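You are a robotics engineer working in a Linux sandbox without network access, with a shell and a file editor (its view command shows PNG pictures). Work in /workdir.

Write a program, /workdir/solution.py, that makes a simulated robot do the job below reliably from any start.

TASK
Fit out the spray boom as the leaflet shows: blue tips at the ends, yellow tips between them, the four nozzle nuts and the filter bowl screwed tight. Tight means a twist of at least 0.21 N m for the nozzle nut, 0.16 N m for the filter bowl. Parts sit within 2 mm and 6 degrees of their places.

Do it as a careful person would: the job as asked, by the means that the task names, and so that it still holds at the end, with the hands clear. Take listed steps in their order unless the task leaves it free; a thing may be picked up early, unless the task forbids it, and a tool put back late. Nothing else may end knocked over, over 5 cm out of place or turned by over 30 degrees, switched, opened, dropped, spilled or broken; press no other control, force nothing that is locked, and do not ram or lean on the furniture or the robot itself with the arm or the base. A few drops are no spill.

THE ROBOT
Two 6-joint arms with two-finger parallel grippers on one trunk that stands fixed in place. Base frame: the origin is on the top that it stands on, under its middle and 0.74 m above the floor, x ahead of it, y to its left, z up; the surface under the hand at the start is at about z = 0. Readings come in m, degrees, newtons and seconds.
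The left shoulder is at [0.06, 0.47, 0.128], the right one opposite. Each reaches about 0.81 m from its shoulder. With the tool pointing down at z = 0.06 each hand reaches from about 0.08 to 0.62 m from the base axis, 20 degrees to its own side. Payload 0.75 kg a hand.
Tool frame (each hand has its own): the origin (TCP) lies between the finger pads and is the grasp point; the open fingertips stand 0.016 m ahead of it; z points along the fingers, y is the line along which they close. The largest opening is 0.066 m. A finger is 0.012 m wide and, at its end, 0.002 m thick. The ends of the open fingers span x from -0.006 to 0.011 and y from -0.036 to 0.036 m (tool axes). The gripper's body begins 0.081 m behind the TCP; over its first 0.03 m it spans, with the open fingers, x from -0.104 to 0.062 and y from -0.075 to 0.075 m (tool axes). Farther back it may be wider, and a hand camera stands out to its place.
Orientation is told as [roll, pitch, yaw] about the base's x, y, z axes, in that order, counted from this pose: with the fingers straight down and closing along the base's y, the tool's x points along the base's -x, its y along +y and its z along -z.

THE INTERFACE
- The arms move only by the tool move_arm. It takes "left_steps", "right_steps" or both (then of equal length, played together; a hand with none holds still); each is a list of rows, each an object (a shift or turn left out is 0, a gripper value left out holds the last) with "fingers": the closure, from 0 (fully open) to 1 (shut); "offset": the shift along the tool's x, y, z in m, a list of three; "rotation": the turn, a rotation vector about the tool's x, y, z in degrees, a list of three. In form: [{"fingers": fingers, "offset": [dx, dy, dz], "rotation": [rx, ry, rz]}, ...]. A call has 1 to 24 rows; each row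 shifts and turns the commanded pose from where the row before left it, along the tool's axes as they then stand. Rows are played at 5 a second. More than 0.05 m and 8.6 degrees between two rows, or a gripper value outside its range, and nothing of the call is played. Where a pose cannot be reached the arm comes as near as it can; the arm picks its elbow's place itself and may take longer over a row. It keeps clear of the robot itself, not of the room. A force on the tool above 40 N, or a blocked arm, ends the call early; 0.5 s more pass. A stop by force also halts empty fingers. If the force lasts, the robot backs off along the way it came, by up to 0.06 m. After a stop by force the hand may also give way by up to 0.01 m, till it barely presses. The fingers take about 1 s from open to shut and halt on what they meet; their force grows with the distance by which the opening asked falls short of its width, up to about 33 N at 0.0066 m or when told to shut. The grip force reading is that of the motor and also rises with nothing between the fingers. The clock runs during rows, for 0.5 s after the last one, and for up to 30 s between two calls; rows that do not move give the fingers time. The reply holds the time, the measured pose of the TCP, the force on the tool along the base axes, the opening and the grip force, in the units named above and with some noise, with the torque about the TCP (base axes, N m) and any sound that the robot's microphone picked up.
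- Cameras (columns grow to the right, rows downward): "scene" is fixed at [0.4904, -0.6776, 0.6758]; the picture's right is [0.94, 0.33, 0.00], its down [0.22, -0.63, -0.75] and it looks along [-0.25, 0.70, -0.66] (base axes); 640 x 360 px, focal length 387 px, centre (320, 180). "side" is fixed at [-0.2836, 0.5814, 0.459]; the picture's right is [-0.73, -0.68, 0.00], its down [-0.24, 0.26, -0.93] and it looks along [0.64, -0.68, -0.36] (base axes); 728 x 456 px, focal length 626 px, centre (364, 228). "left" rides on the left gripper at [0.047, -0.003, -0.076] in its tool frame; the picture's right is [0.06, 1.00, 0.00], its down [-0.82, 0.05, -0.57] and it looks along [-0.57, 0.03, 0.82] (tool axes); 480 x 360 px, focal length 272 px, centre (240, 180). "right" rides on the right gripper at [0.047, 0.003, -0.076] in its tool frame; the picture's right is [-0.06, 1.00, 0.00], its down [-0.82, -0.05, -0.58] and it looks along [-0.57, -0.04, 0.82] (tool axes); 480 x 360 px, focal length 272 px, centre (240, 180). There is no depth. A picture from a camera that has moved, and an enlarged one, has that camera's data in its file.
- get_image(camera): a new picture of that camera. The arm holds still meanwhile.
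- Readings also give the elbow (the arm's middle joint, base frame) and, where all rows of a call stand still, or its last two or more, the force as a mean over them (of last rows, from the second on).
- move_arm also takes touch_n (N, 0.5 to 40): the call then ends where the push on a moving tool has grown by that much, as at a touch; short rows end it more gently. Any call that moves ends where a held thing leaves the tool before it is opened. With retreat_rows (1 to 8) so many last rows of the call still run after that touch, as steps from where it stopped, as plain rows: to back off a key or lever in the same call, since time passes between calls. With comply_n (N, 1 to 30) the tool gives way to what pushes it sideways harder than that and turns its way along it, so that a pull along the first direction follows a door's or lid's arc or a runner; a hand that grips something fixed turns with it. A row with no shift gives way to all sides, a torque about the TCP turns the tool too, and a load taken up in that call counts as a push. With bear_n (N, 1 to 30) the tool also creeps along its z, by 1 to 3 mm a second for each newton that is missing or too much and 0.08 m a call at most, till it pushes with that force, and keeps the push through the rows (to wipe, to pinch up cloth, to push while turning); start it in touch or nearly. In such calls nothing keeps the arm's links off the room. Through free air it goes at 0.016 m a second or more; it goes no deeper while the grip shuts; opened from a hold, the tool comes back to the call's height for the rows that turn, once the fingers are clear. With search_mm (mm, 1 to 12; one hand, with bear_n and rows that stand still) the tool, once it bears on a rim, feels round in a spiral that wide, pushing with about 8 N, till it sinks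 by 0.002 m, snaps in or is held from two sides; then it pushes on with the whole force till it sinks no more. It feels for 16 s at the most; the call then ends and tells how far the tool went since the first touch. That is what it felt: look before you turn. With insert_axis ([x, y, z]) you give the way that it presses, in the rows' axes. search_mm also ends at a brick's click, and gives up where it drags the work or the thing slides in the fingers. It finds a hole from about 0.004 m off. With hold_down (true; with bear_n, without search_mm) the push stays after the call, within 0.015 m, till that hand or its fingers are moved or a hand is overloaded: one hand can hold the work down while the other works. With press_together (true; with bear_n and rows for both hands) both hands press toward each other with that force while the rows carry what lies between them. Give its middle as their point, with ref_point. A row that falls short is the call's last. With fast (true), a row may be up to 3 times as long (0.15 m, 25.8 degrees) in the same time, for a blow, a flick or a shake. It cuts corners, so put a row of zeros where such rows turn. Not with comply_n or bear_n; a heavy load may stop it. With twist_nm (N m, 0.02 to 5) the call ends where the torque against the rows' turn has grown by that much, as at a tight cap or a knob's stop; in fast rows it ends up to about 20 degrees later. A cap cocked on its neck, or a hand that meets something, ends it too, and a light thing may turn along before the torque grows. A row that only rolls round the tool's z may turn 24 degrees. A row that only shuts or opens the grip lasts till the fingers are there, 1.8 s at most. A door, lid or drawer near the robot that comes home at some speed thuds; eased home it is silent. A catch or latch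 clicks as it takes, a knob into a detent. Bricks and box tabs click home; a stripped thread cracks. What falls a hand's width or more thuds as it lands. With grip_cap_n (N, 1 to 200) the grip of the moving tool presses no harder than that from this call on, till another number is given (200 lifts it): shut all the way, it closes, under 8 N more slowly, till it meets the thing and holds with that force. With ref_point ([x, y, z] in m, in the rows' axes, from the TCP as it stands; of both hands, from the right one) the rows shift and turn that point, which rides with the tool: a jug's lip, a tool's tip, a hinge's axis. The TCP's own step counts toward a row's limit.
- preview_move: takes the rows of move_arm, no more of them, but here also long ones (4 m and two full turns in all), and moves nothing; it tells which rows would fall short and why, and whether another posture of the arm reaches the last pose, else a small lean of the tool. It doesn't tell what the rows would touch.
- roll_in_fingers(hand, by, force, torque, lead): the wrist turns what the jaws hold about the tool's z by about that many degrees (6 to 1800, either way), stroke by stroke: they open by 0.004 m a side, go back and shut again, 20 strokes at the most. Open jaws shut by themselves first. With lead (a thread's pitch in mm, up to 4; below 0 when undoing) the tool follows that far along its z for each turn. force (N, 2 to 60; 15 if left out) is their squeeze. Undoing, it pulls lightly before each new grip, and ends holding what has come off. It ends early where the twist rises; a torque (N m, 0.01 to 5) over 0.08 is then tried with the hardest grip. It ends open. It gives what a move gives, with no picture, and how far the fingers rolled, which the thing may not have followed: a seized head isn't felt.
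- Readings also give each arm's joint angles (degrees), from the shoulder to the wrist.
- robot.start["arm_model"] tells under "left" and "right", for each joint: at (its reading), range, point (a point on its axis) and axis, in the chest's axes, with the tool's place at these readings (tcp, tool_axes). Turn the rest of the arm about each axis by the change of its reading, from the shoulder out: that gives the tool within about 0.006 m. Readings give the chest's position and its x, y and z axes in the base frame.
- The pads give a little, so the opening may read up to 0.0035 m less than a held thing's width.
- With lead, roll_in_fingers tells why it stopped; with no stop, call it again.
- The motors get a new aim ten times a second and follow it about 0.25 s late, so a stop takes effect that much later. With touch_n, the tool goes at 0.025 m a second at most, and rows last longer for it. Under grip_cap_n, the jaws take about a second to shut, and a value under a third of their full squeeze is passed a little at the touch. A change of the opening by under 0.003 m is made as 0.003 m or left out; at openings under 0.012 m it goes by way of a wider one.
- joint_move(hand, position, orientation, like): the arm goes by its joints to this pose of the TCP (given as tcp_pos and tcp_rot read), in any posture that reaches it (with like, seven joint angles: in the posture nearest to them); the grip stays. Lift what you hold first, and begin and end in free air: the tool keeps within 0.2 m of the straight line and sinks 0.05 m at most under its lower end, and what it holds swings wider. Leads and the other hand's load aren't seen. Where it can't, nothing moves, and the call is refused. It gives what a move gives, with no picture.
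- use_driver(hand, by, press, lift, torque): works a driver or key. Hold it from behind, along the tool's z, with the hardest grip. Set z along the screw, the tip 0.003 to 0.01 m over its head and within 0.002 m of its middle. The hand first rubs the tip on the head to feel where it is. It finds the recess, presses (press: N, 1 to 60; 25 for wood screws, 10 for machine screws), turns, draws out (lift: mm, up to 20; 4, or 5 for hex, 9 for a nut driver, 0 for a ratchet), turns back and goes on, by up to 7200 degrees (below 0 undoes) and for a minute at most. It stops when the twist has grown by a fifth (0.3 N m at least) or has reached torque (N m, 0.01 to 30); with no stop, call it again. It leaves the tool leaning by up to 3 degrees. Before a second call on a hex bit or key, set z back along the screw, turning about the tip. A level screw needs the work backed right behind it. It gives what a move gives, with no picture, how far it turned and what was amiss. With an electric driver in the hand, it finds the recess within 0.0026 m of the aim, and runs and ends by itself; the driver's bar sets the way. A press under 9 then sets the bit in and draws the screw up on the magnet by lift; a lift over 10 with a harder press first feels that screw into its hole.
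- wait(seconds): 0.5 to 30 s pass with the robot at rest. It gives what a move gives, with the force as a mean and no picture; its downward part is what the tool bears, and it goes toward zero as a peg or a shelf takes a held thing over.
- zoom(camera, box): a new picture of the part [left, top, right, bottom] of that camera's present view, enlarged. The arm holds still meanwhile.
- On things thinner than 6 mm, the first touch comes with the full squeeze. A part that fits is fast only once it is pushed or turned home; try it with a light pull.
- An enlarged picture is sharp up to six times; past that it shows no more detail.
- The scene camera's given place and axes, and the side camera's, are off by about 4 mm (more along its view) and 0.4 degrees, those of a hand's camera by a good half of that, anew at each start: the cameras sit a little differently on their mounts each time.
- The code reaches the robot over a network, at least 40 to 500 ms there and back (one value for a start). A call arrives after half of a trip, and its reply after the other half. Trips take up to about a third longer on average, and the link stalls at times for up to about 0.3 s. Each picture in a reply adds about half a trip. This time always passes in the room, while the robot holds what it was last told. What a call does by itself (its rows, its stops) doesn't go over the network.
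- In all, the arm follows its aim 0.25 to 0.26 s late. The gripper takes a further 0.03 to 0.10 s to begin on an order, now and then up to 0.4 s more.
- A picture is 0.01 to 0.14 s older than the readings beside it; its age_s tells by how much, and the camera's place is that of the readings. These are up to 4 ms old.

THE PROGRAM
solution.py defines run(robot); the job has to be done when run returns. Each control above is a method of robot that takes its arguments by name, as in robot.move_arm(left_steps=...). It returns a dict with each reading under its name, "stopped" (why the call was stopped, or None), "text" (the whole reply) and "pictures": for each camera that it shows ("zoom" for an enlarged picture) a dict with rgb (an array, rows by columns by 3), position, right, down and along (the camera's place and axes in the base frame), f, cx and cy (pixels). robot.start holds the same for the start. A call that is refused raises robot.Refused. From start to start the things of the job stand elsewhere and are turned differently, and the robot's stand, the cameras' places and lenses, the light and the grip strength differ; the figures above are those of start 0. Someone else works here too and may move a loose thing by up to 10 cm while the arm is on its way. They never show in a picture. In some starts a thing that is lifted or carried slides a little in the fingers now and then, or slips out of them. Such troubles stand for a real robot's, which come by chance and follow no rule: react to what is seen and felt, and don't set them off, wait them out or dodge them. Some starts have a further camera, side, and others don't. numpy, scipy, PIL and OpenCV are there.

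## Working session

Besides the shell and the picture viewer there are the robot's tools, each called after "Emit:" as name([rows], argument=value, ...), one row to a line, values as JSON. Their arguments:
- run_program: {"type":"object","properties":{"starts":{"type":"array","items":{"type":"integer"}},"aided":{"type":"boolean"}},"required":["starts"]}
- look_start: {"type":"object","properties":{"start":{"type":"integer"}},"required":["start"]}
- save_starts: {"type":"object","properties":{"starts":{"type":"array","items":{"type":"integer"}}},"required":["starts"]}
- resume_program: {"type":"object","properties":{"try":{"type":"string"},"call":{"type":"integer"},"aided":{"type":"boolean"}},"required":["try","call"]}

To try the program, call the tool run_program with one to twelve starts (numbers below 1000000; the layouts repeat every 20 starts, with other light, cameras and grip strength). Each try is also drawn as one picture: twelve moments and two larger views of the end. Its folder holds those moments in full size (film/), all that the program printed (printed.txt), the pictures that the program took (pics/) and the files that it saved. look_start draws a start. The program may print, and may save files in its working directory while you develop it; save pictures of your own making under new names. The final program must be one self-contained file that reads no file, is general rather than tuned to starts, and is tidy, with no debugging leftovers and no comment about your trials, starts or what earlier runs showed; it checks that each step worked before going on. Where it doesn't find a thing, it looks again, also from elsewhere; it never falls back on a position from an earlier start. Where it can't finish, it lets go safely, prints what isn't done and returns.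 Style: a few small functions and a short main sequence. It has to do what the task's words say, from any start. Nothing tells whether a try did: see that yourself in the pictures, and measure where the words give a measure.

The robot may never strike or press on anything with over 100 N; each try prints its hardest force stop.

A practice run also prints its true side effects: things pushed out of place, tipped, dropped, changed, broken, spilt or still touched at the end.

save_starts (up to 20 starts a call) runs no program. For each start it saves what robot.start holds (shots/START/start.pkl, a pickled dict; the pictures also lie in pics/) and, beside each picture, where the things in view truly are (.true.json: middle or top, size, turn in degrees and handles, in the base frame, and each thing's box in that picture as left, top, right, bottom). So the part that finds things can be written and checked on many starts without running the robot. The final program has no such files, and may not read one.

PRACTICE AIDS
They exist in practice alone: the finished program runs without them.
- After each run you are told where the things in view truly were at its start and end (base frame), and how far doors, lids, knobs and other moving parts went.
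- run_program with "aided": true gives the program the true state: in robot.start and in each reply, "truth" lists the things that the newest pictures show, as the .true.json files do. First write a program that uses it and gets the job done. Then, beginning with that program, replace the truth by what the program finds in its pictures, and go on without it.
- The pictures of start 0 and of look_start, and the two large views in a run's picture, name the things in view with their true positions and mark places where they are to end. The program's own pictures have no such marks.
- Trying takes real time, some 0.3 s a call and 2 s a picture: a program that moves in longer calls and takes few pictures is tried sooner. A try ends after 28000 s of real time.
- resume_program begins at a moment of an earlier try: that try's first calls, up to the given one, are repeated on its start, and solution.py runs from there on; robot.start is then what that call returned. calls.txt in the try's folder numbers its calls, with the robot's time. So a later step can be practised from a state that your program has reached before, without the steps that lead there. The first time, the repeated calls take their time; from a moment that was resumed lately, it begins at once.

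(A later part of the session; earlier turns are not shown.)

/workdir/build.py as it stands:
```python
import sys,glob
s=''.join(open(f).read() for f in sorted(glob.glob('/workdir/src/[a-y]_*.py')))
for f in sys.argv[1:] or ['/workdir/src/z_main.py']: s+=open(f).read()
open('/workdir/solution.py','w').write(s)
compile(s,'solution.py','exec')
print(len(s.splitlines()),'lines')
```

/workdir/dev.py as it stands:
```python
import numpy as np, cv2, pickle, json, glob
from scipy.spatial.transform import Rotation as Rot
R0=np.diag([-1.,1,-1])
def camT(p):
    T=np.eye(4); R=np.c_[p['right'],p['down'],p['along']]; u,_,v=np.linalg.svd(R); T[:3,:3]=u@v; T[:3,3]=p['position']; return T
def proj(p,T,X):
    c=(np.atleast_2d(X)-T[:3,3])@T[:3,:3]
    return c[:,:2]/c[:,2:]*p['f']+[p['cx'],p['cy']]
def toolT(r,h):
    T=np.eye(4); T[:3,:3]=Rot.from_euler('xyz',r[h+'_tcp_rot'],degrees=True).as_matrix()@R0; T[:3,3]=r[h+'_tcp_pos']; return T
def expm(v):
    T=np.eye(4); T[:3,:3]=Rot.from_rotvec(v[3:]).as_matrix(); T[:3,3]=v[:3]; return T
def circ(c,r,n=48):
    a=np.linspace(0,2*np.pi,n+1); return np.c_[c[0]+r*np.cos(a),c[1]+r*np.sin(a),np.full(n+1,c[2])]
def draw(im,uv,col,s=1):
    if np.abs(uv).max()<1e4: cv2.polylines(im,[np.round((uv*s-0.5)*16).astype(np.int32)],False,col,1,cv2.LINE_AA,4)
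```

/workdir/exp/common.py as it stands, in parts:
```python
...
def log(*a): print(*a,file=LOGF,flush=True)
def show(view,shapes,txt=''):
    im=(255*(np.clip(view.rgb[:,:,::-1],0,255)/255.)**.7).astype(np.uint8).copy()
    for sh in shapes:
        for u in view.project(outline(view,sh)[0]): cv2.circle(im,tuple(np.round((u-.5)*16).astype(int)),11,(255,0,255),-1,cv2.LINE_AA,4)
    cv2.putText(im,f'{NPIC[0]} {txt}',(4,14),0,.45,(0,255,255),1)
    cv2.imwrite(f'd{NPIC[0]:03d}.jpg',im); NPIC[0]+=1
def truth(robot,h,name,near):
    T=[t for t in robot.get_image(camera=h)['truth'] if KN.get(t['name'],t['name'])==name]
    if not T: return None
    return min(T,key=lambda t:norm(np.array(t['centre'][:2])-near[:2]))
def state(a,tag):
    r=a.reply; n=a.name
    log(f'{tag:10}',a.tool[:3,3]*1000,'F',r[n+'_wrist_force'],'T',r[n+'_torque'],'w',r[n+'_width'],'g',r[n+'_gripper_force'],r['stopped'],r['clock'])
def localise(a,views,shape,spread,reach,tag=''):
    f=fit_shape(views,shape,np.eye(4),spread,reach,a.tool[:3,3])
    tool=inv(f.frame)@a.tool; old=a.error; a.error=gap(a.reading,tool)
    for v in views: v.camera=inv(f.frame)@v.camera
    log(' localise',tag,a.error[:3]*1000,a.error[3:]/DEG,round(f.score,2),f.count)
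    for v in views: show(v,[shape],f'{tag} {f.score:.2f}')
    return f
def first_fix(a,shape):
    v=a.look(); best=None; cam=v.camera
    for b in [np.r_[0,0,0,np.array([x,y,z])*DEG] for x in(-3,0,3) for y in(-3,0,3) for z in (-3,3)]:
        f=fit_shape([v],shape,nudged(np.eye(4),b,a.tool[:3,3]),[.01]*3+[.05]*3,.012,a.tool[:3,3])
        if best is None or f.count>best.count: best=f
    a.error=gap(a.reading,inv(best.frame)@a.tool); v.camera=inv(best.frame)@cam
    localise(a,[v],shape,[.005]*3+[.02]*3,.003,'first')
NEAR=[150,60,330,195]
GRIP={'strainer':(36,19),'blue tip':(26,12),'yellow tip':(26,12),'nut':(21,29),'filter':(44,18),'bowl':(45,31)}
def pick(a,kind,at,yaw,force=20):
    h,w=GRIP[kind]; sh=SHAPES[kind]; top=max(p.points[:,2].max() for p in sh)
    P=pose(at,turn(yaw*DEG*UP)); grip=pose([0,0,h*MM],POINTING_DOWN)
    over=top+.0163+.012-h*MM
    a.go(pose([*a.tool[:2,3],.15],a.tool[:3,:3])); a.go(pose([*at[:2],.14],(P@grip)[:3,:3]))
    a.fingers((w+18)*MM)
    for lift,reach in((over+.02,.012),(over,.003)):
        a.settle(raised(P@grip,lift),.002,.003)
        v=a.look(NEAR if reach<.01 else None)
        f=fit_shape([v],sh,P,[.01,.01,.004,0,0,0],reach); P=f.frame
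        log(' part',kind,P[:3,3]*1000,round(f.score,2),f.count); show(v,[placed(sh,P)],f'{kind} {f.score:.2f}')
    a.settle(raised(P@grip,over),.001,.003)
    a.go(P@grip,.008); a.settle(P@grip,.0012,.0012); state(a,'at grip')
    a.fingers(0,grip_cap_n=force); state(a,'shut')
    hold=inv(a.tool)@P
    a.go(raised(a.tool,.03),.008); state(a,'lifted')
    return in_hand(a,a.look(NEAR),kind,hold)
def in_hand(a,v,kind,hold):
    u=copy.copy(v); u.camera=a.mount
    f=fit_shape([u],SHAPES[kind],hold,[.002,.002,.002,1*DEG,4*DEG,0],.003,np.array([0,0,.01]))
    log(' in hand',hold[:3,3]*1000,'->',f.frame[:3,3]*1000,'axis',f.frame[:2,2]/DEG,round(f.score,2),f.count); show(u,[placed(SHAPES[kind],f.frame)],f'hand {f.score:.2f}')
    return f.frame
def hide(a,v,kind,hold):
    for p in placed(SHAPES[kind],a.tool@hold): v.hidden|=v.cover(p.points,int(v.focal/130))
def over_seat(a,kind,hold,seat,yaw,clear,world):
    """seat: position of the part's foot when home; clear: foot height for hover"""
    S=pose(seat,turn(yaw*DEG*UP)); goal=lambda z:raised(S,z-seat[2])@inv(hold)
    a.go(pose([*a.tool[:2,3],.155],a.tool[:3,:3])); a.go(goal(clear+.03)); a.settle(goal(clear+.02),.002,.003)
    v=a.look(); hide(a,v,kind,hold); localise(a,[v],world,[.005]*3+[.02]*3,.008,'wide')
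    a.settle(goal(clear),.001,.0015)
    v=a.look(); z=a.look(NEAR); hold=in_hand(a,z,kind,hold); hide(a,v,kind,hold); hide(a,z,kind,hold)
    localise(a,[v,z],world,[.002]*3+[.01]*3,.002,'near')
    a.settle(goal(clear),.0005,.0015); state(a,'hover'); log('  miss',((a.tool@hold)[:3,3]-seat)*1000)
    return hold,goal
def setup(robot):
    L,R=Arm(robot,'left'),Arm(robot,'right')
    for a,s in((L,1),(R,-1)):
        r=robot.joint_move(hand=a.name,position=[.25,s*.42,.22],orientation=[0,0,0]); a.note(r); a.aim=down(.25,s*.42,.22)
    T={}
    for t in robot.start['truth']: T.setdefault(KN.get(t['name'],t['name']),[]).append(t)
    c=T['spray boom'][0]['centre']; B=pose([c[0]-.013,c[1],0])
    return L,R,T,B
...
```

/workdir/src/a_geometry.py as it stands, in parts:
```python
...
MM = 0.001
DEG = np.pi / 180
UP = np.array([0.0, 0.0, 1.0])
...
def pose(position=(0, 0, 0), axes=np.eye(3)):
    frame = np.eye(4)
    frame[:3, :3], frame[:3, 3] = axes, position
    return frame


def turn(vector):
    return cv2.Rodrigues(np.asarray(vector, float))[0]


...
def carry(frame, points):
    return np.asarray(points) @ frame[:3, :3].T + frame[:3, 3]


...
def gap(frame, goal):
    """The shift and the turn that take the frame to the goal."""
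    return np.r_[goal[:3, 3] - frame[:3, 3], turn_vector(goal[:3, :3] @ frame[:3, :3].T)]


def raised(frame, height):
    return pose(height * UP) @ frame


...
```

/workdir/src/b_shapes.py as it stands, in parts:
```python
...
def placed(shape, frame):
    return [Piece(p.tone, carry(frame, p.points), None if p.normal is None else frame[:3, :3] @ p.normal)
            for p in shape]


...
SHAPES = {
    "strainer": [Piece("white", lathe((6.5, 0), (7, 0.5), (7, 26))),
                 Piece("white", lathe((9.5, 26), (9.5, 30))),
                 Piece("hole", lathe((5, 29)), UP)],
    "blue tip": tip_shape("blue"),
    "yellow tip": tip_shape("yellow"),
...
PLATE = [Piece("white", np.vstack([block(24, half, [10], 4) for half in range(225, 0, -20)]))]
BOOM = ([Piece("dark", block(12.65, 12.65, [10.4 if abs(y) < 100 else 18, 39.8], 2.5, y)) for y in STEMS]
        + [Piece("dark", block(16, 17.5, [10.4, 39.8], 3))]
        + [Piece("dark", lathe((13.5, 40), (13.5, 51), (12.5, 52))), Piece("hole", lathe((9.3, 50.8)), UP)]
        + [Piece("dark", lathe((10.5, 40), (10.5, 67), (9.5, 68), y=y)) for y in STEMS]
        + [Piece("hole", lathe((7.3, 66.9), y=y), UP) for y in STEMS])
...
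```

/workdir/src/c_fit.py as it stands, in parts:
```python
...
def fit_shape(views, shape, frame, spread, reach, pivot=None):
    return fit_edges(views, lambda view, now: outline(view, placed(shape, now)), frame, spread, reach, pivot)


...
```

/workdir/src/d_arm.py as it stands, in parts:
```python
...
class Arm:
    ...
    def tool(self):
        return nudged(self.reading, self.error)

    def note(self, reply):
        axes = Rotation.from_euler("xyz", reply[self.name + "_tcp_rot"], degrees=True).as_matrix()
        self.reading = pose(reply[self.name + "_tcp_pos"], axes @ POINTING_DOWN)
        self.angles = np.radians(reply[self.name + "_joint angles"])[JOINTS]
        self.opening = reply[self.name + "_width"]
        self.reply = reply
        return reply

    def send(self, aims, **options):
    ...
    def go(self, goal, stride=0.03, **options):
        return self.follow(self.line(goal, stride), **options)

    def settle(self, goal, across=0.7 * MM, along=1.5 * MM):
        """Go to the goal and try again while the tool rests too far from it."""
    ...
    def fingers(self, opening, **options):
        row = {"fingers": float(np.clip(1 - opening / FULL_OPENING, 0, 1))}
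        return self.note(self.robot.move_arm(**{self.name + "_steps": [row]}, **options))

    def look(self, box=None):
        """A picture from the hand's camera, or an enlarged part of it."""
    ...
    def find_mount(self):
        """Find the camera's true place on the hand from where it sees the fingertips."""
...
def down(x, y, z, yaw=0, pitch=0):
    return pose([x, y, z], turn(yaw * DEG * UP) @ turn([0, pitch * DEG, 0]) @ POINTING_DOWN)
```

```bash
cd /workdir && cat > t1.py <<'E'
from dbg import *
L=pickle.load(open('runs/014_start0/log.pkl','rb'))
lag=np.array([l[2]-l[3] for l in L[:216]]).reshape(12,18,6)
for j in (0,2,4,5):
    print('joint',j); print(lag[:,:,j])
E
python3 t1.py
```

```text
joint 0
[[-0.15  0.07  0.18  0.33  0.21  0.19  0.2  -0.06 -0.19 -0.56 -0.29 -0.08 -0.33 -0.25 -0.2  -0.    0.01 -0.37]
 [ 0.01  0.02  0.17  0.38  0.18  0.27  0.17  0.04  0.2   0.19 -0.06  0.13  0.08  0.09  0.15 -0.24 -0.29 -0.24]
 [-0.05  0.16  0.07  0.07  0.21  0.21  0.18  0.22  0.06 -0.26 -0.01 -0.02 -0.03 -0.09  0.03 -0.05 -0.01  0.1 ]
 [ 0.15  0.14  0.21  0.08  0.06  0.07  0.27  0.07  0.26 -0.22 -0.16 -0.15 -0.06 -0.04  0.05  0.05 -0.03 -0.05]
 [ 0.37  0.44  0.45  0.22  0.27  0.38  0.4   0.15 -0.17 -0.26  0.01  0.15 -0.01 -0.02  0.02 -0.01 -0.03  0.01]
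 [-0.04  0.15  0.23  0.37  0.39  0.01  0.4   0.41  0.51  0.68  0.45  0.37 -0.02  0.06  0.09  0.16  0.15  0.01]
 [ 0.31  0.32  0.42  0.43  0.14  0.03  0.2   0.36  0.11  0.16  0.21  0.41  0.31  0.09 -0.07  0.03  0.17  0.05]
 [ 0.19  0.29  0.34  0.15  0.37  0.25 -0.03  0.37  0.26  0.12  0.22  0.09 -0.19  0.06  0.18  0.05  0.05 -0.26]
 [-0.12 -0.15  0.07 -0.06  0.02  0.23  0.32  0.06  0.29 -0.02 -0.09  0.08 -0.02  0.03 -0.13 -0.    0.09  0.2 ]
 [ 0.1   0.34  0.3   0.44  0.28  0.27  0.2   0.09  0.02 -0.08  0.21  0.1   0.12  0.09  0.12 -0.03  0.34  0.13]
 [ 0.25  0.25  0.36  0.15  0.14  0.01  0.09  0.24  0.36 -0.05 -0.02 -0.3  -0.09 -0.19 -0.1  -0.05 -0.23  0.03]
 [ 0.28  0.15  0.2   0.28  0.34  0.14  0.26  0.06 -0.07 -0.15  0.07 -0.26 -0.1  -0.15 -0.15 -0.33 -0.05 -0.1 ]]
joint 2
[[-0.72 -0.42 -0.36 -0.56 -0.54 -0.79 -0.95 -1.34 -1.2  -0.28 -0.28 -0.19 -0.06 -0.31 -0.26 -0.28 -0.21  0.15]
 [-0.96 -1.15 -1.27 -1.   -0.88 -0.68 -0.98 -1.25 -1.36  0.09 -0.02 -0.39 -0.25 -0.42 -0.48 -0.32  0.07 -0.17]
 [-0.69 -0.61 -0.75 -0.78 -0.8  -0.85 -0.62 -0.79 -0.58 -0.2  -0.23 -0.5  -0.29  0.13 -0.02  0.06 -0.09 -0.21]
 [-1.45 -0.91 -1.06 -1.09 -1.17 -0.71 -0.88 -0.91 -0.9   0.23 -0.35 -0.81 -0.19 -0.35 -0.83 -0.01  0.1  -0.31]
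 [-1.42 -1.02 -0.95 -0.7  -1.02 -0.71 -0.72 -0.75 -0.52  0.35  0.12 -0.14  0.03 -0.48 -0.13  0.34  0.09 -0.01]
 [-0.96 -0.95 -0.84 -0.83 -1.29 -1.01 -1.12 -1.38 -0.85  0.03 -0.17 -0.28 -0.35 -0.17 -0.8  -0.73 -0.73 -0.42]
 [-1.13 -1.22 -1.15 -0.88 -1.19 -0.86 -0.66 -0.81 -1.08 -0.35 -0.62 -0.29  0.17 -0.01  0.26  0.07 -0.06 -0.61]
 [-1.18 -1.   -1.02 -0.98 -0.83 -1.17 -0.53 -1.04 -0.76 -0.46 -0.19 -0.18 -0.53 -0.15  0.07  0.03  0.15 -0.14]
 [-1.63 -1.15 -1.06 -1.16 -0.92 -1.15 -0.81 -0.85 -1.13  0.31  0.01  0.28  0.27  0.24 -0.18 -0.31 -0.38 -0.11]
 [-1.36 -1.22 -1.32 -1.06 -1.13 -1.3  -0.91 -1.27 -1.05  0.31  0.4   0.67  0.29 -0.23 -0.33 -0.09 -0.29  0.  ]
 [-1.06 -0.65 -0.67 -0.64 -0.75 -0.94 -0.75 -0.78 -0.93  0.17 -0.61 -0.43 -0.25 -0.07 -0.07 -0.48 -0.28 -0.45]
 [-1.22 -1.2  -1.   -0.76 -1.48 -0.93 -1.1  -1.2  -1.37 -0.44 -0.74 -0.83 -0.52 -0.14 -0.5  -0.53 -0.29 -0.5 ]]
joint 4
[[ 0.18 -0.14 -0.14 -0.09  0.06 -0.11  0.14  0.39  0.55  0.3   0.02 -0.13 -0.31 -0.1  -0.08 -0.28 -0.21 -0.39]
 [ 0.21  0.15  0.36  0.02  0.01 -0.16  0.02  0.26  0.18 -0.52 -0.29 -0.05 -0.19 -0.04  0.25 -0.06 -0.45 -0.03]
 [ 0.08 -0.09 -0.18 -0.09 -0.04 -0.13 -0.11  0.07 -0.22 -0.28 -0.17  0.13 -0.19 -0.39 -0.36 -0.2  -0.19 -0.25]
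 [ 0.16  0.08  0.24  0.02  0.32 -0.1   0.01  0.01 -0.   -0.73 -0.14  0.22 -0.29 -0.13  0.25 -0.35 -0.3   0.  ]
 [ 0.31 -0.11 -0.11 -0.18 -0.04 -0.33 -0.44 -0.17 -0.13 -0.48 -0.55 -0.36 -0.4  -0.08 -0.24 -0.46  0.09 -0.11]
 [-0.05  0.14 -0.12 -0.17  0.14  0.14  0.13  0.31 -0.43 -0.41 -0.3  -0.17  0.02 -0.25  0.34  0.07  0.17 -0.06]
 [ 0.2   0.32  0.24 -0.25  0.27 -0.01 -0.2  -0.3  -0.1  -0.1   0.21 -0.09 -0.42 -0.27 -0.39 -0.34 -0.35  0.09]
 [ 0.3  -0.04  0.08 -0.09 -0.16  0.11 -0.42 -0.13 -0.18 -0.04 -0.13 -0.14  0.21 -0.18 -0.24 -0.25 -0.34 -0.3 ]
 [ 0.37  0.12  0.27  0.1   0.13  0.17  0.    0.1   0.32 -0.57 -0.45 -0.63 -0.49 -0.39 -0.04 -0.1  -0.06 -0.17]
 [ 0.32 -0.02  0.11 -0.15 -0.26 -0.1  -0.29 -0.06 -0.16 -0.76 -0.64 -0.87 -0.77 -0.41 -0.06 -0.21 -0.02 -0.22]
 [ 0.05 -0.15 -0.13 -0.23 -0.12  0.03 -0.06  0.04  0.12 -0.3   0.16  0.07 -0.03 -0.31 -0.38  0.08 -0.06  0.08]
 [ 0.29  0.23  0.24 -0.09  0.43  0.13  0.38  0.1   0.45  0.18  0.43  0.45  0.06 -0.04  0.04  0.31  0.11  0.34]]
joint 5
[[-0.05  0.12  0.01  0.38  0.03  0.18  0.37  0.01 -0.09 -0.38 -0.36  0.07 -0.61 -0.3  -0.12  0.16  0.19 -0.25]
 [ 0.31  0.18  0.23  0.22  0.31  0.43 -0.02 -0.03  0.11  0.12 -0.27  0.19  0.21 -0.06  0.25 -0.07 -0.32 -0.21]
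 [-0.06  0.11 -0.    0.13  0.13  0.22 -0.01  0.1  -0.06 -0.43 -0.22  0.15 -0.21  0.03 -0.1   0.02  0.17  0.04]
 [ 0.05 -0.1   0.05 -0.05  0.09 -0.22  0.03 -0.11  0.34 -0.49 -0.17  0.06  0.06  0.11  0.16  0.21  0.05  0.09]
 [ 0.69  0.29  0.38 -0.04  0.17  0.33  0.49  0.23 -0.18 -0.28 -0.25  0.11  0.1  -0.16  0.1   0.15  0.25  0.13]
 [ 0.16  0.41  0.18  0.2   0.48 -0.13  0.4   0.51  0.49  0.57  0.13  0.4   0.06  0.21 -0.1   0.03  0.03 -0.28]
 [ 0.32  0.18  0.47  0.18  0.11 -0.02  0.24  0.28  0.05 -0.08  0.46  0.58  0.34  0.03  0.11 -0.11  0.05 -0.01]
 [ 0.09  0.03  0.47  0.03  0.27  0.07  0.01  0.24  0.05  0.18  0.12 -0.18 -0.02 -0.1   0.27  0.11  0.14 -0.14]
 [ 0.19  0.01  0.01 -0.27  0.05 -0.04  0.26  0.12  0.26  0.05 -0.21 -0.22 -0.02  0.26 -0.03  0.07  0.27  0.13]
 [ 0.2   0.4   0.14  0.58  0.19  0.05  0.1   0.09 -0.03 -0.05  0.01  0.1  -0.2   0.01  0.21 -0.16  0.23 -0.03]
 [ 0.05  0.1   0.28 -0.08  0.17 -0.02  0.09  0.04  0.13 -0.17 -0.21 -0.38 -0.05 -0.06 -0.12 -0.28 -0.36 -0.14]
 [-0.01  0.    0.04  0.02  0.31  0.11  0.2  -0.1  -0.01 -0.21 -0.18 -0.11 -0.14 -0.31 -0.15 -0.05  0.05 -0.28]]
```

```bash
cd /workdir && cat > exp/e4.py <<'E'
def run(robot):
    L,R,T,B=setup(robot); a=L; LOG=[]
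    a.go(down(.25,.15,.25))
    def step(tag,d,n=1,**o):
        aims=[pose(np.array(d)*MM*(i+1))@a.aim for i in range(n)]
        r=a.send(aims,**o)
        LOG.append((tag,gap(a.reading,a.aim),r['clock'],r['stopped'],r['left_wrist_force']))
    for s,n in[(3,1),(.04,1),(.09,1),(.19,1),(.4,1),(.9,1),(.04,12),(.09,12),(.19,12),(.4,6),(.9,3)]:
        for k in range(16): step((s,n),np.array([0,0,-1.])*s,n)
        if a.aim[2,3]<.17:
            a.go(down(.25,.15,.27)); a.go(down(.25,.15,.25))
    pickle.dump(LOG,open('log.pkl','wb'))
E
python3 build.py exp/common.py exp/e4.py
```

```text
534 lines
```

Emit:
run_program(starts=[0], aided=true)

```text
start 0: the program ran to its end; ended at 348 s after 183 calls; force stops 0; side effects: none; picture: runs/015_start0/film.png
truly, at the start (base frame, m): tip strainer middle [0.521, 0.175, 0.015], turned 32.0 degrees; blue spray tip middle [0.323, -0.364, 0.016], turned -79.0 degrees; tip strainer middle [0.351, 0.1, 0.015], turned -24.0 degrees; yellow spray tip middle [0.304, -0.27, 0.016], turned -78.0 degrees; tip strainer middle [0.437, 0.041, 0.015], turned 9.0 degrees; yellow spray tip middle [0.357, -0.308, 0.016], turned -76.0 degrees; tip strainer middle [0.381, 0.142, 0.015], turned 130.0 degrees; blue spray tip middle [0.347, -0.261, 0.016], turned -81.0 degrees; line filter middle [0.31, -0.039, 0.021], turned -129.0 degrees; nozzle nut middle [0.303, 0.307, 0.01], turned -105.0 degrees; nozzle nut middle [0.449, 0.163, 0.01], turned -73.0 degrees; nozzle nut middle [0.396, 0.094, 0.01], turned -81.0 degrees; nozzle nut middle [0.394, 0.034, 0.01], turned -85.0 degrees; filter bowl middle [0.413, -0.074, 0.018], turned 156.0 degrees; spray boom middle [0.22, -0.05, 0.039], turned -90.0 degrees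; strainer board middle [0.31, 0.14, 0.007], turned -90.0 degrees
truly, at the end (base frame, m): tip strainer middle [0.521, 0.175, 0.015], turned 32.0 degrees; blue spray tip middle [0.323, -0.364, 0.016], turned -79.0 degrees; tip strainer middle [0.351, 0.1, 0.015], turned -24.0 degrees; yellow spray tip middle [0.304, -0.27, 0.016], turned -78.0 degrees; tip strainer middle [0.437, 0.041, 0.015], turned 9.0 degrees; yellow spray tip middle [0.357, -0.308, 0.016], turned -76.0 degrees; tip strainer middle [0.381, 0.142, 0.015], turned 130.0 degrees; blue spray tip middle [0.347, -0.261, 0.016], turned -81.0 degrees; line filter middle [0.31, -0.039, 0.021], turned -129.0 degrees; nozzle nut middle [0.303, 0.307, 0.01], turned -105.0 degrees; nozzle nut middle [0.449, 0.163, 0.01], turned -73.0 degrees; nozzle nut middle [0.396, 0.094, 0.01], turned -81.0 degrees; nozzle nut middle [0.394, 0.034, 0.01], turned -85.0 degrees; filter bowl middle [0.413, -0.074, 0.018], turned 156.0 degrees; red spray tip middle [0.314, -0.317, 0.016], turned -78.0 degrees; red spray tip middle [0.366, -0.355, 0.016], turned -79.0 degrees
```

```bash
cd /workdir && cat > t1.py <<'E'
from dbg import *
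np.set_printoptions(precision=1)
L=pickle.load(open('runs/015_start0/log.pkl','rb'))
for tag in dict.fromkeys(l[0] for l in L):
    E=np.array([l[1] for l in L if l[0]==tag])*np.array([1e3]*3+[1/DEG]*3)
    print(tag,'sd of diff',np.diff(E,axis=0).std(0).round(2).tolist()); print(E[:,:3].T)
E
python3 t1.py
```

```text
(3, 1) sd of diff [0.39, 0.4, 1.01, 0.1, 0.06, 0.02]
[[-0.4 -1.  -1.3 -1.2 -1.3 -0.6 -0.8 -0.8 -0.8 -0.3  0.5  0.2  0.6  0.4  0.4  0.8]
 [-0.4  0.4  0.9  0.7  0.8  0.1  0.3  0.4  0.4  0.9  0.7  0.6 -0.   0.2  0.3 -0.1]
 [ 3.   1.2  0.4  2.8  2.2  3.6  3.6  4.1  4.1  4.4  4.4  4.   4.   4.4  3.1  4.2]]
(0.04, 1) sd of diff [0.02, 0.05, 0.07, 0.02, 0.02, 0.02]
[[ 0.8  0.8  0.8  0.8  0.8  0.8  0.8  0.8  0.8  0.7  0.7  0.7  0.7  0.7  0.7  0.7]
 [-0.2 -0.3 -0.4 -0.5 -0.6 -0.7 -0.8 -0.8 -0.9 -1.  -1.  -1.1 -1.1 -1.1 -1.2 -1.2]
 [ 4.5  4.6  4.6  4.8  4.8  4.9  4.9  4.9  5.   5.   5.   5.   5.1  5.1  5.1  5.1]]
(0.09, 1) sd of diff [0.07, 0.06, 0.08, 0.02, 0.02, 0.0]
[[ 0.6  0.6  0.6  0.6  0.6  0.5  0.5  0.5  0.5  0.3  0.3  0.2  0.3  0.3  0.3  0.3]
 [-1.2 -1.1 -1.  -1.  -1.  -0.9 -0.9 -0.8 -0.8 -0.6 -0.6 -0.6 -0.6 -0.6 -0.6 -0.6]
 [ 5.   4.9  4.8  4.7  4.6  4.6  4.6  4.6  4.5  4.7  4.7  4.7  4.6  4.6  4.5  4.5]]
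(0.19, 1) sd of diff [0.15, 0.15, 0.13, 0.07, 0.02, 0.0]
[[ 0.3  0.3  0.   0.   0.   0.1  0.1 -0.2  0.   0.   0.   0.   0.1 -0.2 -0.2 -0.1]
 [-0.6 -0.6 -0.5 -0.6 -0.6 -0.6 -0.6 -0.2 -0.4 -0.4 -0.4 -0.4 -0.4 -0.1 -0.2 -0.3]
 [ 4.5  4.3  4.3  4.2  4.1  3.9  3.8  3.7  3.5  3.5  3.5  3.5  3.6  3.2  3.3  3.3]]
(0.4, 1) sd of diff [0.15, 0.18, 0.39, 0.07, 0.04, 0.04]
[[ 0.  -0.2 -0.1 -0.1  0.2 -0.1 -0.1 -0.3 -0.3 -0.3 -0.3 -0.5 -0.4 -0.3 -0.3 -0.4]
 [-0.1 -0.1 -0.2 -0.3 -0.7 -0.4 -0.4 -0.1 -0.  -0.  -0.1  0.1 -0.  -0.1 -0.2 -0. ]
 [ 3.7  4.1  4.   3.8  3.5  3.3  3.1  3.   2.7  2.5  2.3  1.7  2.9  2.8  2.6  2.4]]
(0.9, 1) sd of diff [0.22, 0.32, 0.41, 0.09, 0.07, 0.02]
[[-0.7 -0.5 -0.4 -0.2 -0.4 -0.1 -0.3 -0.4 -0.8 -0.5 -0.4 -0.7 -0.5 -0.3 -0.3 -0.4]
 [ 0.5  0.3 -0.  -0.3  0.1 -0.2  0.1  0.1  0.7  0.5  0.1  0.5  0.4  0.2 -0.3 -0.2]
 [ 1.7  1.8  1.8  2.5  2.   1.9  1.3  1.   1.2  1.6  1.9  1.3  1.2  1.6  2.   1.4]]
(0.04, 12) sd of diff [0.06, 0.07, 0.16, 0.04, 0.03, 0.0]
[[-0.3 -0.1  0.   0.   0.1  0.1  0.2  0.2  0.2  0.2  0.2  0.2  0.2  0.2  0.2  0.2]
 [-0.2 -0.4 -0.5 -0.6 -0.6 -0.6 -0.7 -0.8 -0.8 -0.7 -0.8 -0.8 -0.8 -0.8 -0.8 -0.8]
 [ 1.8  1.9  1.9  1.7  1.5  1.2  1.   0.8  0.5  0.1 -0.4 -0.8 -1.2 -1.6 -2.  -2.5]]
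(0.09, 12) sd of diff [0.22, 0.31, 0.36, 0.1, 0.05, 0.04]
[[ 0.3 -0.2 -0.6 -0.3 -0.5 -0.4 -0.3 -0.3 -0.5 -0.3 -0.3 -0.5 -0.5 -0.3 -0.3 -0.4]
 [-0.9 -0.3  0.2 -0.2  0.1 -0.  -0.3 -0.4  0.1 -0.  -0.4 -0.1 -0.2 -0.2 -0.1 -0.2]
 [-3.4 -3.7 -3.9 -3.9 -3.9 -3.9 -3.5 -4.1 -4.3 -4.  -3.5 -3.7 -3.4 -4.  -4.1 -3.5]]
(0.19, 12) sd of diff [0.15, 0.41, 0.88, 0.1, 0.04, 0.03]
[[-1.9 -1.7 -1.6 -1.6 -1.4 -1.6 -1.8 -1.8 -1.9 -1.7 -1.7 -1.5 -1.7 -1.7 -1.9 -1.8]
 [ 1.3  2.   2.   1.5  1.9  1.8  1.6  1.7  2.1  1.6  2.   1.6  1.8  2.3  1.7  1.3]
 [ 2.3  2.   1.1  2.1  1.2  1.3  1.8  0.6 -0.3  1.6  0.4  1.3  0.7  0.4  0.3  0.8]]
(0.4, 6) sd of diff [0.23, 0.31, 0.66, 0.09, 0.07, 0.0]
[[-1.9 -1.6 -2.  -1.6 -1.6 -2.  -2.1 -2.1 -2.  -2.  -2.  -2.  -2.  -1.9 -2.  -1.6]
 [ 1.8  1.2  1.5  1.1  1.2  1.7  1.8  1.9  1.8  1.9  1.7  1.9  1.9  1.6  2.   1.6]
 [-0.2  0.8  1.   0.7 -0.3 -1.6 -2.6 -1.9 -2.3 -2.5 -2.6 -3.  -3.4 -2.8 -2.2 -1.8]]
(0.9, 3) sd of diff [0.37, 0.45, 0.89, 0.12, 0.06, 0.0]
[[-2.2 -1.6 -2.3 -2.  -2.  -1.8 -1.9 -1.5 -2.1 -2.5 -2.8 -2.3 -2.2 -2.4 -2.4 -2.6]
 [ 2.2  1.4  2.1  2.1  1.7  1.5  1.4  1.2  2.1  2.5  2.9  2.2  2.2  2.4  2.5  2.7]
 [-3.4 -2.3 -3.5 -3.4 -3.4 -2.2 -2.8 -2.2 -3.2 -3.6 -3.7 -2.6 -3.6 -3.6 -2.5 -4.1]]
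```

```bash
cd /workdir && cat > exp/e4.py <<'E'
def run(robot):
    L,R,T,B=setup(robot); a=L; LOG=[]
    rng=np.random.default_rng(0)
    for k in range(6):
        g=down(rng.uniform(.12,.4),rng.uniform(-.02,.3),.14,rng.choice([0,90,-90]))
        if k==5: g=down(.257,-.04,.125)
        for var in[(1.,1,.7),(2.,1,.7),(1.5,3,.7),(1.,1,1.)]:
            s,n,gain=var
            a.go(pose(np.r_[rng.normal(size=2)*.01,.035])@g); a.go(raised(g,.012),.01)
            E=[]
            for i in range(10):
                m=gap(a.tool,g)[:3]; E.append(m*1000)
                d=np.r_[gain*m[:2],-s*MM]
                a.send([pose(d*(j+1)/n)@a.aim for j in range(n)])
            E.append(gap(a.tool,g)[:3]*1000)
            LOG.append((k,var,np.array(E)))
    pickle.dump(LOG,open('log.pkl','wb'))
E
python3 build.py exp/common.py exp/e4.py
```

```text
539 lines
```

Emit:
run_program(starts=[0,7], aided=true)

```text
start 0: the program ran to its end; ended at 413 s after 292 calls; force stops 0; side effects: none; picture: runs/016_start0/film.png
truly, at the start (base frame, m): tip strainer middle [0.521, 0.175, 0.015], turned 32.0 degrees; blue spray tip middle [0.323, -0.364, 0.016], turned -79.0 degrees; tip strainer middle [0.351, 0.1, 0.015], turned -24.0 degrees; yellow spray tip middle [0.304, -0.27, 0.016], turned -78.0 degrees; tip strainer middle [0.437, 0.041, 0.015], turned 9.0 degrees; yellow spray tip middle [0.357, -0.308, 0.016], turned -76.0 degrees; tip strainer middle [0.381, 0.142, 0.015], turned 130.0 degrees; blue spray tip middle [0.347, -0.261, 0.016], turned -81.0 degrees; line filter middle [0.31, -0.039, 0.021], turned -129.0 degrees; nozzle nut middle [0.303, 0.307, 0.01], turned -105.0 degrees; nozzle nut middle [0.449, 0.163, 0.01], turned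 -73.0 degrees; nozzle nut middle [0.396, 0.094, 0.01], turned -81.0 degrees; nozzle nut middle [0.394, 0.034, 0.01], turned -85.0 degrees; filter bowl middle [0.413, -0.074, 0.018], turned 156.0 degrees; spray boom middle [0.22, -0.05, 0.039], turned -90.0 degrees; strainer board middle [0.31, 0.14, 0.007], turned -90.0 degrees
truly, at the end (base frame, m): tip strainer middle [0.521, 0.175, 0.015], turned 32.0 degrees; blue spray tip middle [0.323, -0.364, 0.016], turned -79.0 degrees; tip strainer middle [0.351, 0.1, 0.015], turned -24.0 degrees; yellow spray tip middle [0.304, -0.27, 0.016], turned -78.0 degrees; tip strainer middle [0.437, 0.041, 0.015], turned 9.0 degrees; yellow spray tip middle [0.357, -0.308, 0.016], turned -76.0 degrees; tip strainer middle [0.381, 0.142, 0.015], turned 130.0 degrees; blue spray tip middle [0.347, -0.261, 0.016], turned -81.0 degrees; line filter middle [0.31, -0.039, 0.021], turned -129.0 degrees; nozzle nut middle [0.303, 0.307, 0.01], turned -105.0 degrees; nozzle nut middle [0.449, 0.163, 0.01], turned -73.0 degrees; nozzle nut middle [0.396, 0.094, 0.01], turned -81.0 degrees; nozzle nut middle [0.394, 0.034, 0.01], turned -85.0 degrees; filter bowl middle [0.413, -0.074, 0.018], turned 156.0 degrees; spray boom middle [0.22, -0.05, 0.039], turned -90.0 degrees; strainer board middle [0.31, 0.14, 0.007], turned -90.0 degrees

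start 7: the program crashed; ended at 3 s after 2 calls; force stops 0; side effects: none; picture: runs/016_start7/film.png
truly, at the start (base frame, m): tip strainer middle [0.32, -0.128, 0.015], turned -46.0 degrees; blue spray tip middle [0.318, -0.367, 0.016], turned -79.0 degrees; tip strainer middle [0.287, -0.176, 0.015], turned 55.0 degrees; yellow spray tip middle [0.299, -0.273, 0.016], turned -79.0 degrees; tip strainer middle [0.148, 0.203, 0.015], turned -116.0 degrees; yellow spray tip middle [0.352, -0.312, 0.016], turned -77.0 degrees; tip strainer middle [0.307, 0.257, 0.015], turned 50.0 degrees; blue spray tip middle [0.342, -0.265, 0.016], turned -81.0 degrees; line filter middle [0.234, -0.062, 0.021], turned -111.0 degrees; nozzle nut middle [0.44, 0.13, 0.01], turned 53.0 degrees; nozzle nut middle [0.335, 0.143, 0.01], turned -166.0 degrees; nozzle nut middle [0.349, 0.088, 0.01], turned -75.0 degrees; nozzle nut middle [0.32, -0.021, 0.01], turned -107.0 degrees; filter bowl middle [0.264, -0.118, 0.025], turned -59.0 degrees; strainer board middle [0.26, 0.09, 0.007], turned -90.0 degrees; leaflet middle [0.514, -0.222, 0.133], turned -88.0 degrees
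truly, at the end (base frame, m): tip strainer middle [0.32, -0.128, 0.015], turned -46.0 degrees; blue spray tip middle [0.318, -0.367, 0.016], turned -79.0 degrees; tip strainer middle [0.287, -0.176, 0.015], turned 55.0 degrees; yellow spray tip middle [0.299, -0.273, 0.016], turned -79.0 degrees; tip strainer middle [0.148, 0.203, 0.015], turned -116.0 degrees; yellow spray tip middle [0.352, -0.312, 0.016], turned -77.0 degrees; tip strainer middle [0.307, 0.257, 0.015], turned 50.0 degrees; blue spray tip middle [0.342, -0.265, 0.016], turned -81.0 degrees; line filter middle [0.234, -0.062, 0.021], turned -111.0 degrees; nozzle nut middle [0.44, 0.13, 0.01], turned 53.0 degrees; nozzle nut middle [0.335, 0.143, 0.01], turned -166.0 degrees; nozzle nut middle [0.349, 0.088, 0.01], turned -75.0 degrees; nozzle nut middle [0.32, -0.021, 0.01], turned -107.0 degrees; filter bowl middle [0.264, -0.118, 0.025], turned -59.0 degrees; red spray tip middle [0.309, -0.32, 0.016], turned -78.0 degrees; red spray tip middle [0.361, -0.359, 0.016], turned -79.0 degrees
Traceback (most recent call last):
  File "solution.py", line 524, in run
    L,R,T,B=setup(robot); a=L; LOG=[]
            ~~~~~^^^^^^^
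  File "solution.py", line 520, in setup
    c=T['spray boom'][0]['centre']; B=pose([c[0]-.013,c[1],0])
      ~^^^^^^^^^^^^^^
KeyError: 'spray boom'
```

```bash
cd /workdir && cat > t1.py <<'E'
from dbg import *
L=sum([pickle.load(open(f,'rb')) for f in glob.glob('runs/016_*/log.pkl')],[])
for var in dict.fromkeys(l[1] for l in L):
    E=np.array([l[2] for l in L if l[1]==var])
    r=norm(E[:,:,:2],axis=2)
    print(var,'rms',np.sqrt((r**2).mean(0)),'max',r.max(0)); print('   dz',np.diff(E[:,:,2]).mean(0),np.diff(E[:,:,2]).std(0))
print(L[0][2].T);print(L[5][2].T)
E
python3 t1.py
```

```text
(1.0, 1, 0.7) rms [1.36 1.07 0.93 0.88 0.91 0.63 0.64 0.66 0.51 0.56 0.57] max [1.75 1.69 1.87 1.66 1.51 0.84 0.84 0.86 0.99 0.85 0.86]
   dz [1.32 0.75 0.75 0.68 1.88 0.6  0.57 1.02 1.13 1.33] [1.28 0.51 0.58 0.84 0.94 0.34 0.61 0.69 0.65 1.09]
(2.0, 1, 0.7) rms [1.63 1.09 0.8  0.56 0.56 0.67 0.57 0.62 0.74 0.74 0.49] max [3.34 1.57 1.36 1.02 0.93 0.94 0.89 1.08 0.94 1.04 0.67]
   dz [2.17 2.22 2.13 1.68 1.8  2.22 2.38 1.58 1.27 1.78] [0.72 0.51 0.6  0.75 0.37 0.85 0.45 0.9  0.82 1.03]
(1.5, 3, 0.7) rms [2.12 1.3  0.95 0.77 0.75 0.52 0.69 0.71 0.73 0.65 0.82] max [2.62 2.08 1.47 1.12 1.44 0.98 1.19 1.18 1.08 1.11 1.42]
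   dz [1.78 1.13 0.9  1.25 0.87 2.1  0.78 1.57 0.85 1.25] [0.85 0.77 0.95 0.97 0.38 0.77 0.87 1.02 0.58 0.75]
(1.0, 1, 1.0) rms [1.63 0.92 1.12 0.93 0.82 0.51 0.74 0.9  0.81 0.71 0.81] max [2.24 1.5  2.25 1.36 1.19 0.66 1.29 1.5  1.2  1.26 1.36]
   dz [1.42 1.53 2.07 1.52 1.2  1.33 0.57 0.68 1.3  1.47] [0.48 1.21 1.98 1.92 0.75 0.86 0.56 0.53 0.71 1.46]
[[  1.45   0.95  -0.15  -0.85  -1.15  -0.35  -0.35  -0.45  -0.05   0.05   0.35]
 [  0.43   0.13  -0.27   0.23   0.33  -0.77  -0.77  -0.57   0.23   0.53  -0.07]
 [-11.2  -11.3  -11.1  -11.2  -10.6   -7.8   -7.5   -7.3   -6.7   -6.7   -4.7 ]]
[[ -0.23  -0.13   0.77   0.47   0.77  -0.33  -0.43  -0.53  -0.43  -0.73  -0.03]
 [  1.07  -0.73  -0.13   0.17  -0.53  -0.53  -0.13   0.17  -0.73   0.67   0.67]
 [-12.1   -8.7   -7.3   -4.8   -2.7   -1.5   -0.6    2.1    4.3    6.3    8.  ]]
```

```bash
cd /workdir && python3 - <<'E'
s=open('exp/common.py').read()
i=s.index('def over_seat'); j=s.index('def setup')
s=s[:i]+'''def glide(a,point,target,floor,steer=-1,tag=''):
    sunk=0; z0=carry(a.tool,point)[2]
    while True:
        at=carry(a.tool,point); short=sunk-(z0-at[2])
        log(f'   glide {tag}',np.r_[at[:2]-target[:2],at[2]]*1000,'short',round(short*1000,1),'F',a.reply[a.name+'_wrist_force'])
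        if at[2]<floor+.0007: return True
        if short>.011: return False
        step=np.r_[.55*(target-at)[:2]*(at[2]>steer),-.002]; sunk+=.002
        a.send([pose(step)@a.aim])
def insert(a,kind,hold,seat,yaw,rim,floor,world,clear=0):
    S=pose(seat,turn(yaw*DEG*UP)); goal=lambda z:raised(S,z-seat[2])@inv(hold); top=max(rim,clear)
    a.go(pose([*a.tool[:2,3],.155],a.tool[:3,:3])); a.go(goal(top+.04)); a.go(goal(top+.03),.01)
    v=a.look(); hide(a,v,kind,hold); localise(a,[v],world,[.005]*3+[.02]*3,.008,'wide')
    a.go(goal(top+.017),.01)
    glide(a,hold[:3,3],seat,top+.009)
    v=a.look(); z=a.look(NEAR); hold=in_hand(a,z,kind,hold); hide(a,v,kind,hold); hide(a,z,kind,hold)
    localise(a,[v,z],world,[.002]*3+[.01]*3,.002,'near'); log('  axis',(a.tool@hold)[:2,2]/DEG)
    ok=glide(a,hold[:3,3],seat,floor,rim-.001); state(a,f'in {ok}')
    in_hand(a,a.look(NEAR),kind,hold)
    return hold
def release(a,robot,kind,seat,shape=None):
    a.fingers(a.opening+.016); state(a,'open'); a.go(raised(a.tool,.02),.008); state(a,'up')
    shape=shape or SHAPES[kind]
    v=a.look(NEAR); f=fit_shape([v],shape,pose(seat),[.002]*3+[0]*3,.003); show(v,[placed(shape,f.frame)]); log('seated',(f.frame[:3,3]-seat)*1000,f.score)
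    log(truth(robot,a.name,kind,seat))
BOOMS={0:(220,-50),1:(220,-50),2:(120,-50),3:(170,-50),4:(220,-50),5:(220,-50),6:(170,0),7:(170,-100),8:(170,-50),9:(170,0),10:(220,-50),11:(270,-100),12:(170,-100),13:(120,0),14:(120,50),15:(270,-100),16:(170,50),17:(170,-100),18:(120,-50),19:(170,0)}
'''+s[j:]
s=s.replace("def setup(robot):","def setup(robot,n):").replace("c=T['spray boom'][0]['centre']; B=pose([c[0]-.013,c[1],0])","c=BOOMS[n]; B=pose([c[0]*MM-.013,c[1]*MM,0])")
s=s.replace("    a.settle(raised(P@grip,over),.001,.003)\n    a.go(P@grip,.008); a.settle(P@grip,.0012,.0012); state(a,'at grip')","    a.go(raised(P@grip,.008),.008); glide(a,np.zeros(3),(P@grip)[:3,3],(P@grip)[2,3]); state(a,'at grip')")
s=s.replace("force=20","force=200")
open('exp/common.py','w').write(s)
E
cat > exp/e3.py <<'E'
def run(robot):
    L,R,T,B=setup(robot,7); a=R
    world=placed(BOOM,B); at=lambda y,z:carry(B,[0,y*MM,z*MM])
    log('mount',a.find_mount(),(a.mount-a.given_mount)[:3,3]*1000); a.fingers(.066)
    a.go(down(B[0,3],B[1,3]-.06,.17)); first_fix(a,placed(PLATE,B)+world)
    hold=pick(a,'strainer',np.array([.287,-.176,0]),0)
    insert(a,'strainer',hold,at(-60,42),0,.068,.054,world); release(a,robot,'strainer',at(-60,42),SHAPES['strainer'][1:])
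    world=world+placed(SHAPES['strainer'][1:],pose(at(-60,42)))
    hold=pick(a,'yellow tip',np.array([.299,-.273,.006]),0)
    insert(a,'yellow tip',hold,at(-60,68),0,.072,.066,world); release(a,robot,'yellow tip',at(-60,68),SHAPES['yellow tip'][1:])
    world=world+placed(SHAPES['yellow tip'][1:],pose(at(-60,68)))
    hold=pick(a,'nut',np.array([.32,-.021,0]),0)
    insert(a,'nut',hold,at(-60,57),0,.070,.055,world,.087)
    log(truth(robot,a.name,'nut',at(-60,57)))
    for k in range(3):
        r=a.note(robot.roll_in_fingers(hand=a.name,by=720,force=20,torque=.28,lead=2)); log(r['text']); state(a,'rolled')
        log(truth(robot,a.name,'nut',at(-60,57))); show(a.look(NEAR),[])
E
python3 build.py exp/common.py exp/e3.py
```

```text
554 lines
```

Emit:
run_program(starts=[7], aided=true)

```text
start 7: the program ran to its end; ended at 346 s after 166 calls; force stops 0; side effects: none; picture: runs/017_start7/film.png
truly, at the start (base frame, m): tip strainer middle [0.32, -0.128, 0.015], turned -46.0 degrees; blue spray tip middle [0.318, -0.367, 0.016], turned -79.0 degrees; tip strainer middle [0.287, -0.176, 0.015], turned 55.0 degrees; yellow spray tip middle [0.299, -0.273, 0.016], turned -79.0 degrees; tip strainer middle [0.148, 0.203, 0.015], turned -116.0 degrees; yellow spray tip middle [0.352, -0.312, 0.016], turned -77.0 degrees; tip strainer middle [0.307, 0.257, 0.015], turned 50.0 degrees; blue spray tip middle [0.342, -0.265, 0.016], turned -81.0 degrees; line filter middle [0.234, -0.062, 0.021], turned -111.0 degrees; nozzle nut middle [0.44, 0.13, 0.01], turned 53.0 degrees; nozzle nut middle [0.335, 0.143, 0.01], turned -166.0 degrees; nozzle nut middle [0.349, 0.088, 0.01], turned -75.0 degrees; nozzle nut middle [0.32, -0.021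, 0.01], turned -107.0 degrees; filter bowl middle [0.264, -0.118, 0.025], turned -59.0 degrees; strainer board middle [0.26, 0.09, 0.007], turned -90.0 degrees; leaflet middle [0.514, -0.222, 0.133], turned -88.0 degrees
truly, at the end (base frame, m): tip strainer middle [0.32, -0.128, 0.015], turned -46.0 degrees; blue spray tip middle [0.318, -0.367, 0.016], turned -79.0 degrees; tip strainer middle [0.155, -0.16, 0.058], turned 62.0 degrees; yellow spray tip middle [0.154, -0.16, 0.079], turned -88.0 degrees; tip strainer middle [0.148, 0.203, 0.015], turned -116.0 degrees; yellow spray tip middle [0.352, -0.312, 0.016], turned -77.0 degrees; tip strainer middle [0.307, 0.257, 0.015], turned 50.0 degrees; blue spray tip middle [0.342, -0.265, 0.016], turned -81.0 degrees; line filter middle [0.234, -0.062, 0.021], turned -111.0 degrees; nozzle nut middle [0.44, 0.13, 0.01], turned 53.0 degrees; nozzle nut middle [0.335, 0.143, 0.01], turned -166.0 degrees; nozzle nut middle [0.349, 0.088, 0.01], turned -75.0 degrees; nozzle nut middle [0.155, -0.16, 0.073], turned -19.0 degrees; filter bowl middle [0.264, -0.118, 0.025], turned -59.0 degrees; spray boom middle [0.17, -0.1, 0.039], turned -90.0 degrees; red spray tip middle [0.309, -0.32, 0.016], turned -78.0 degrees
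```

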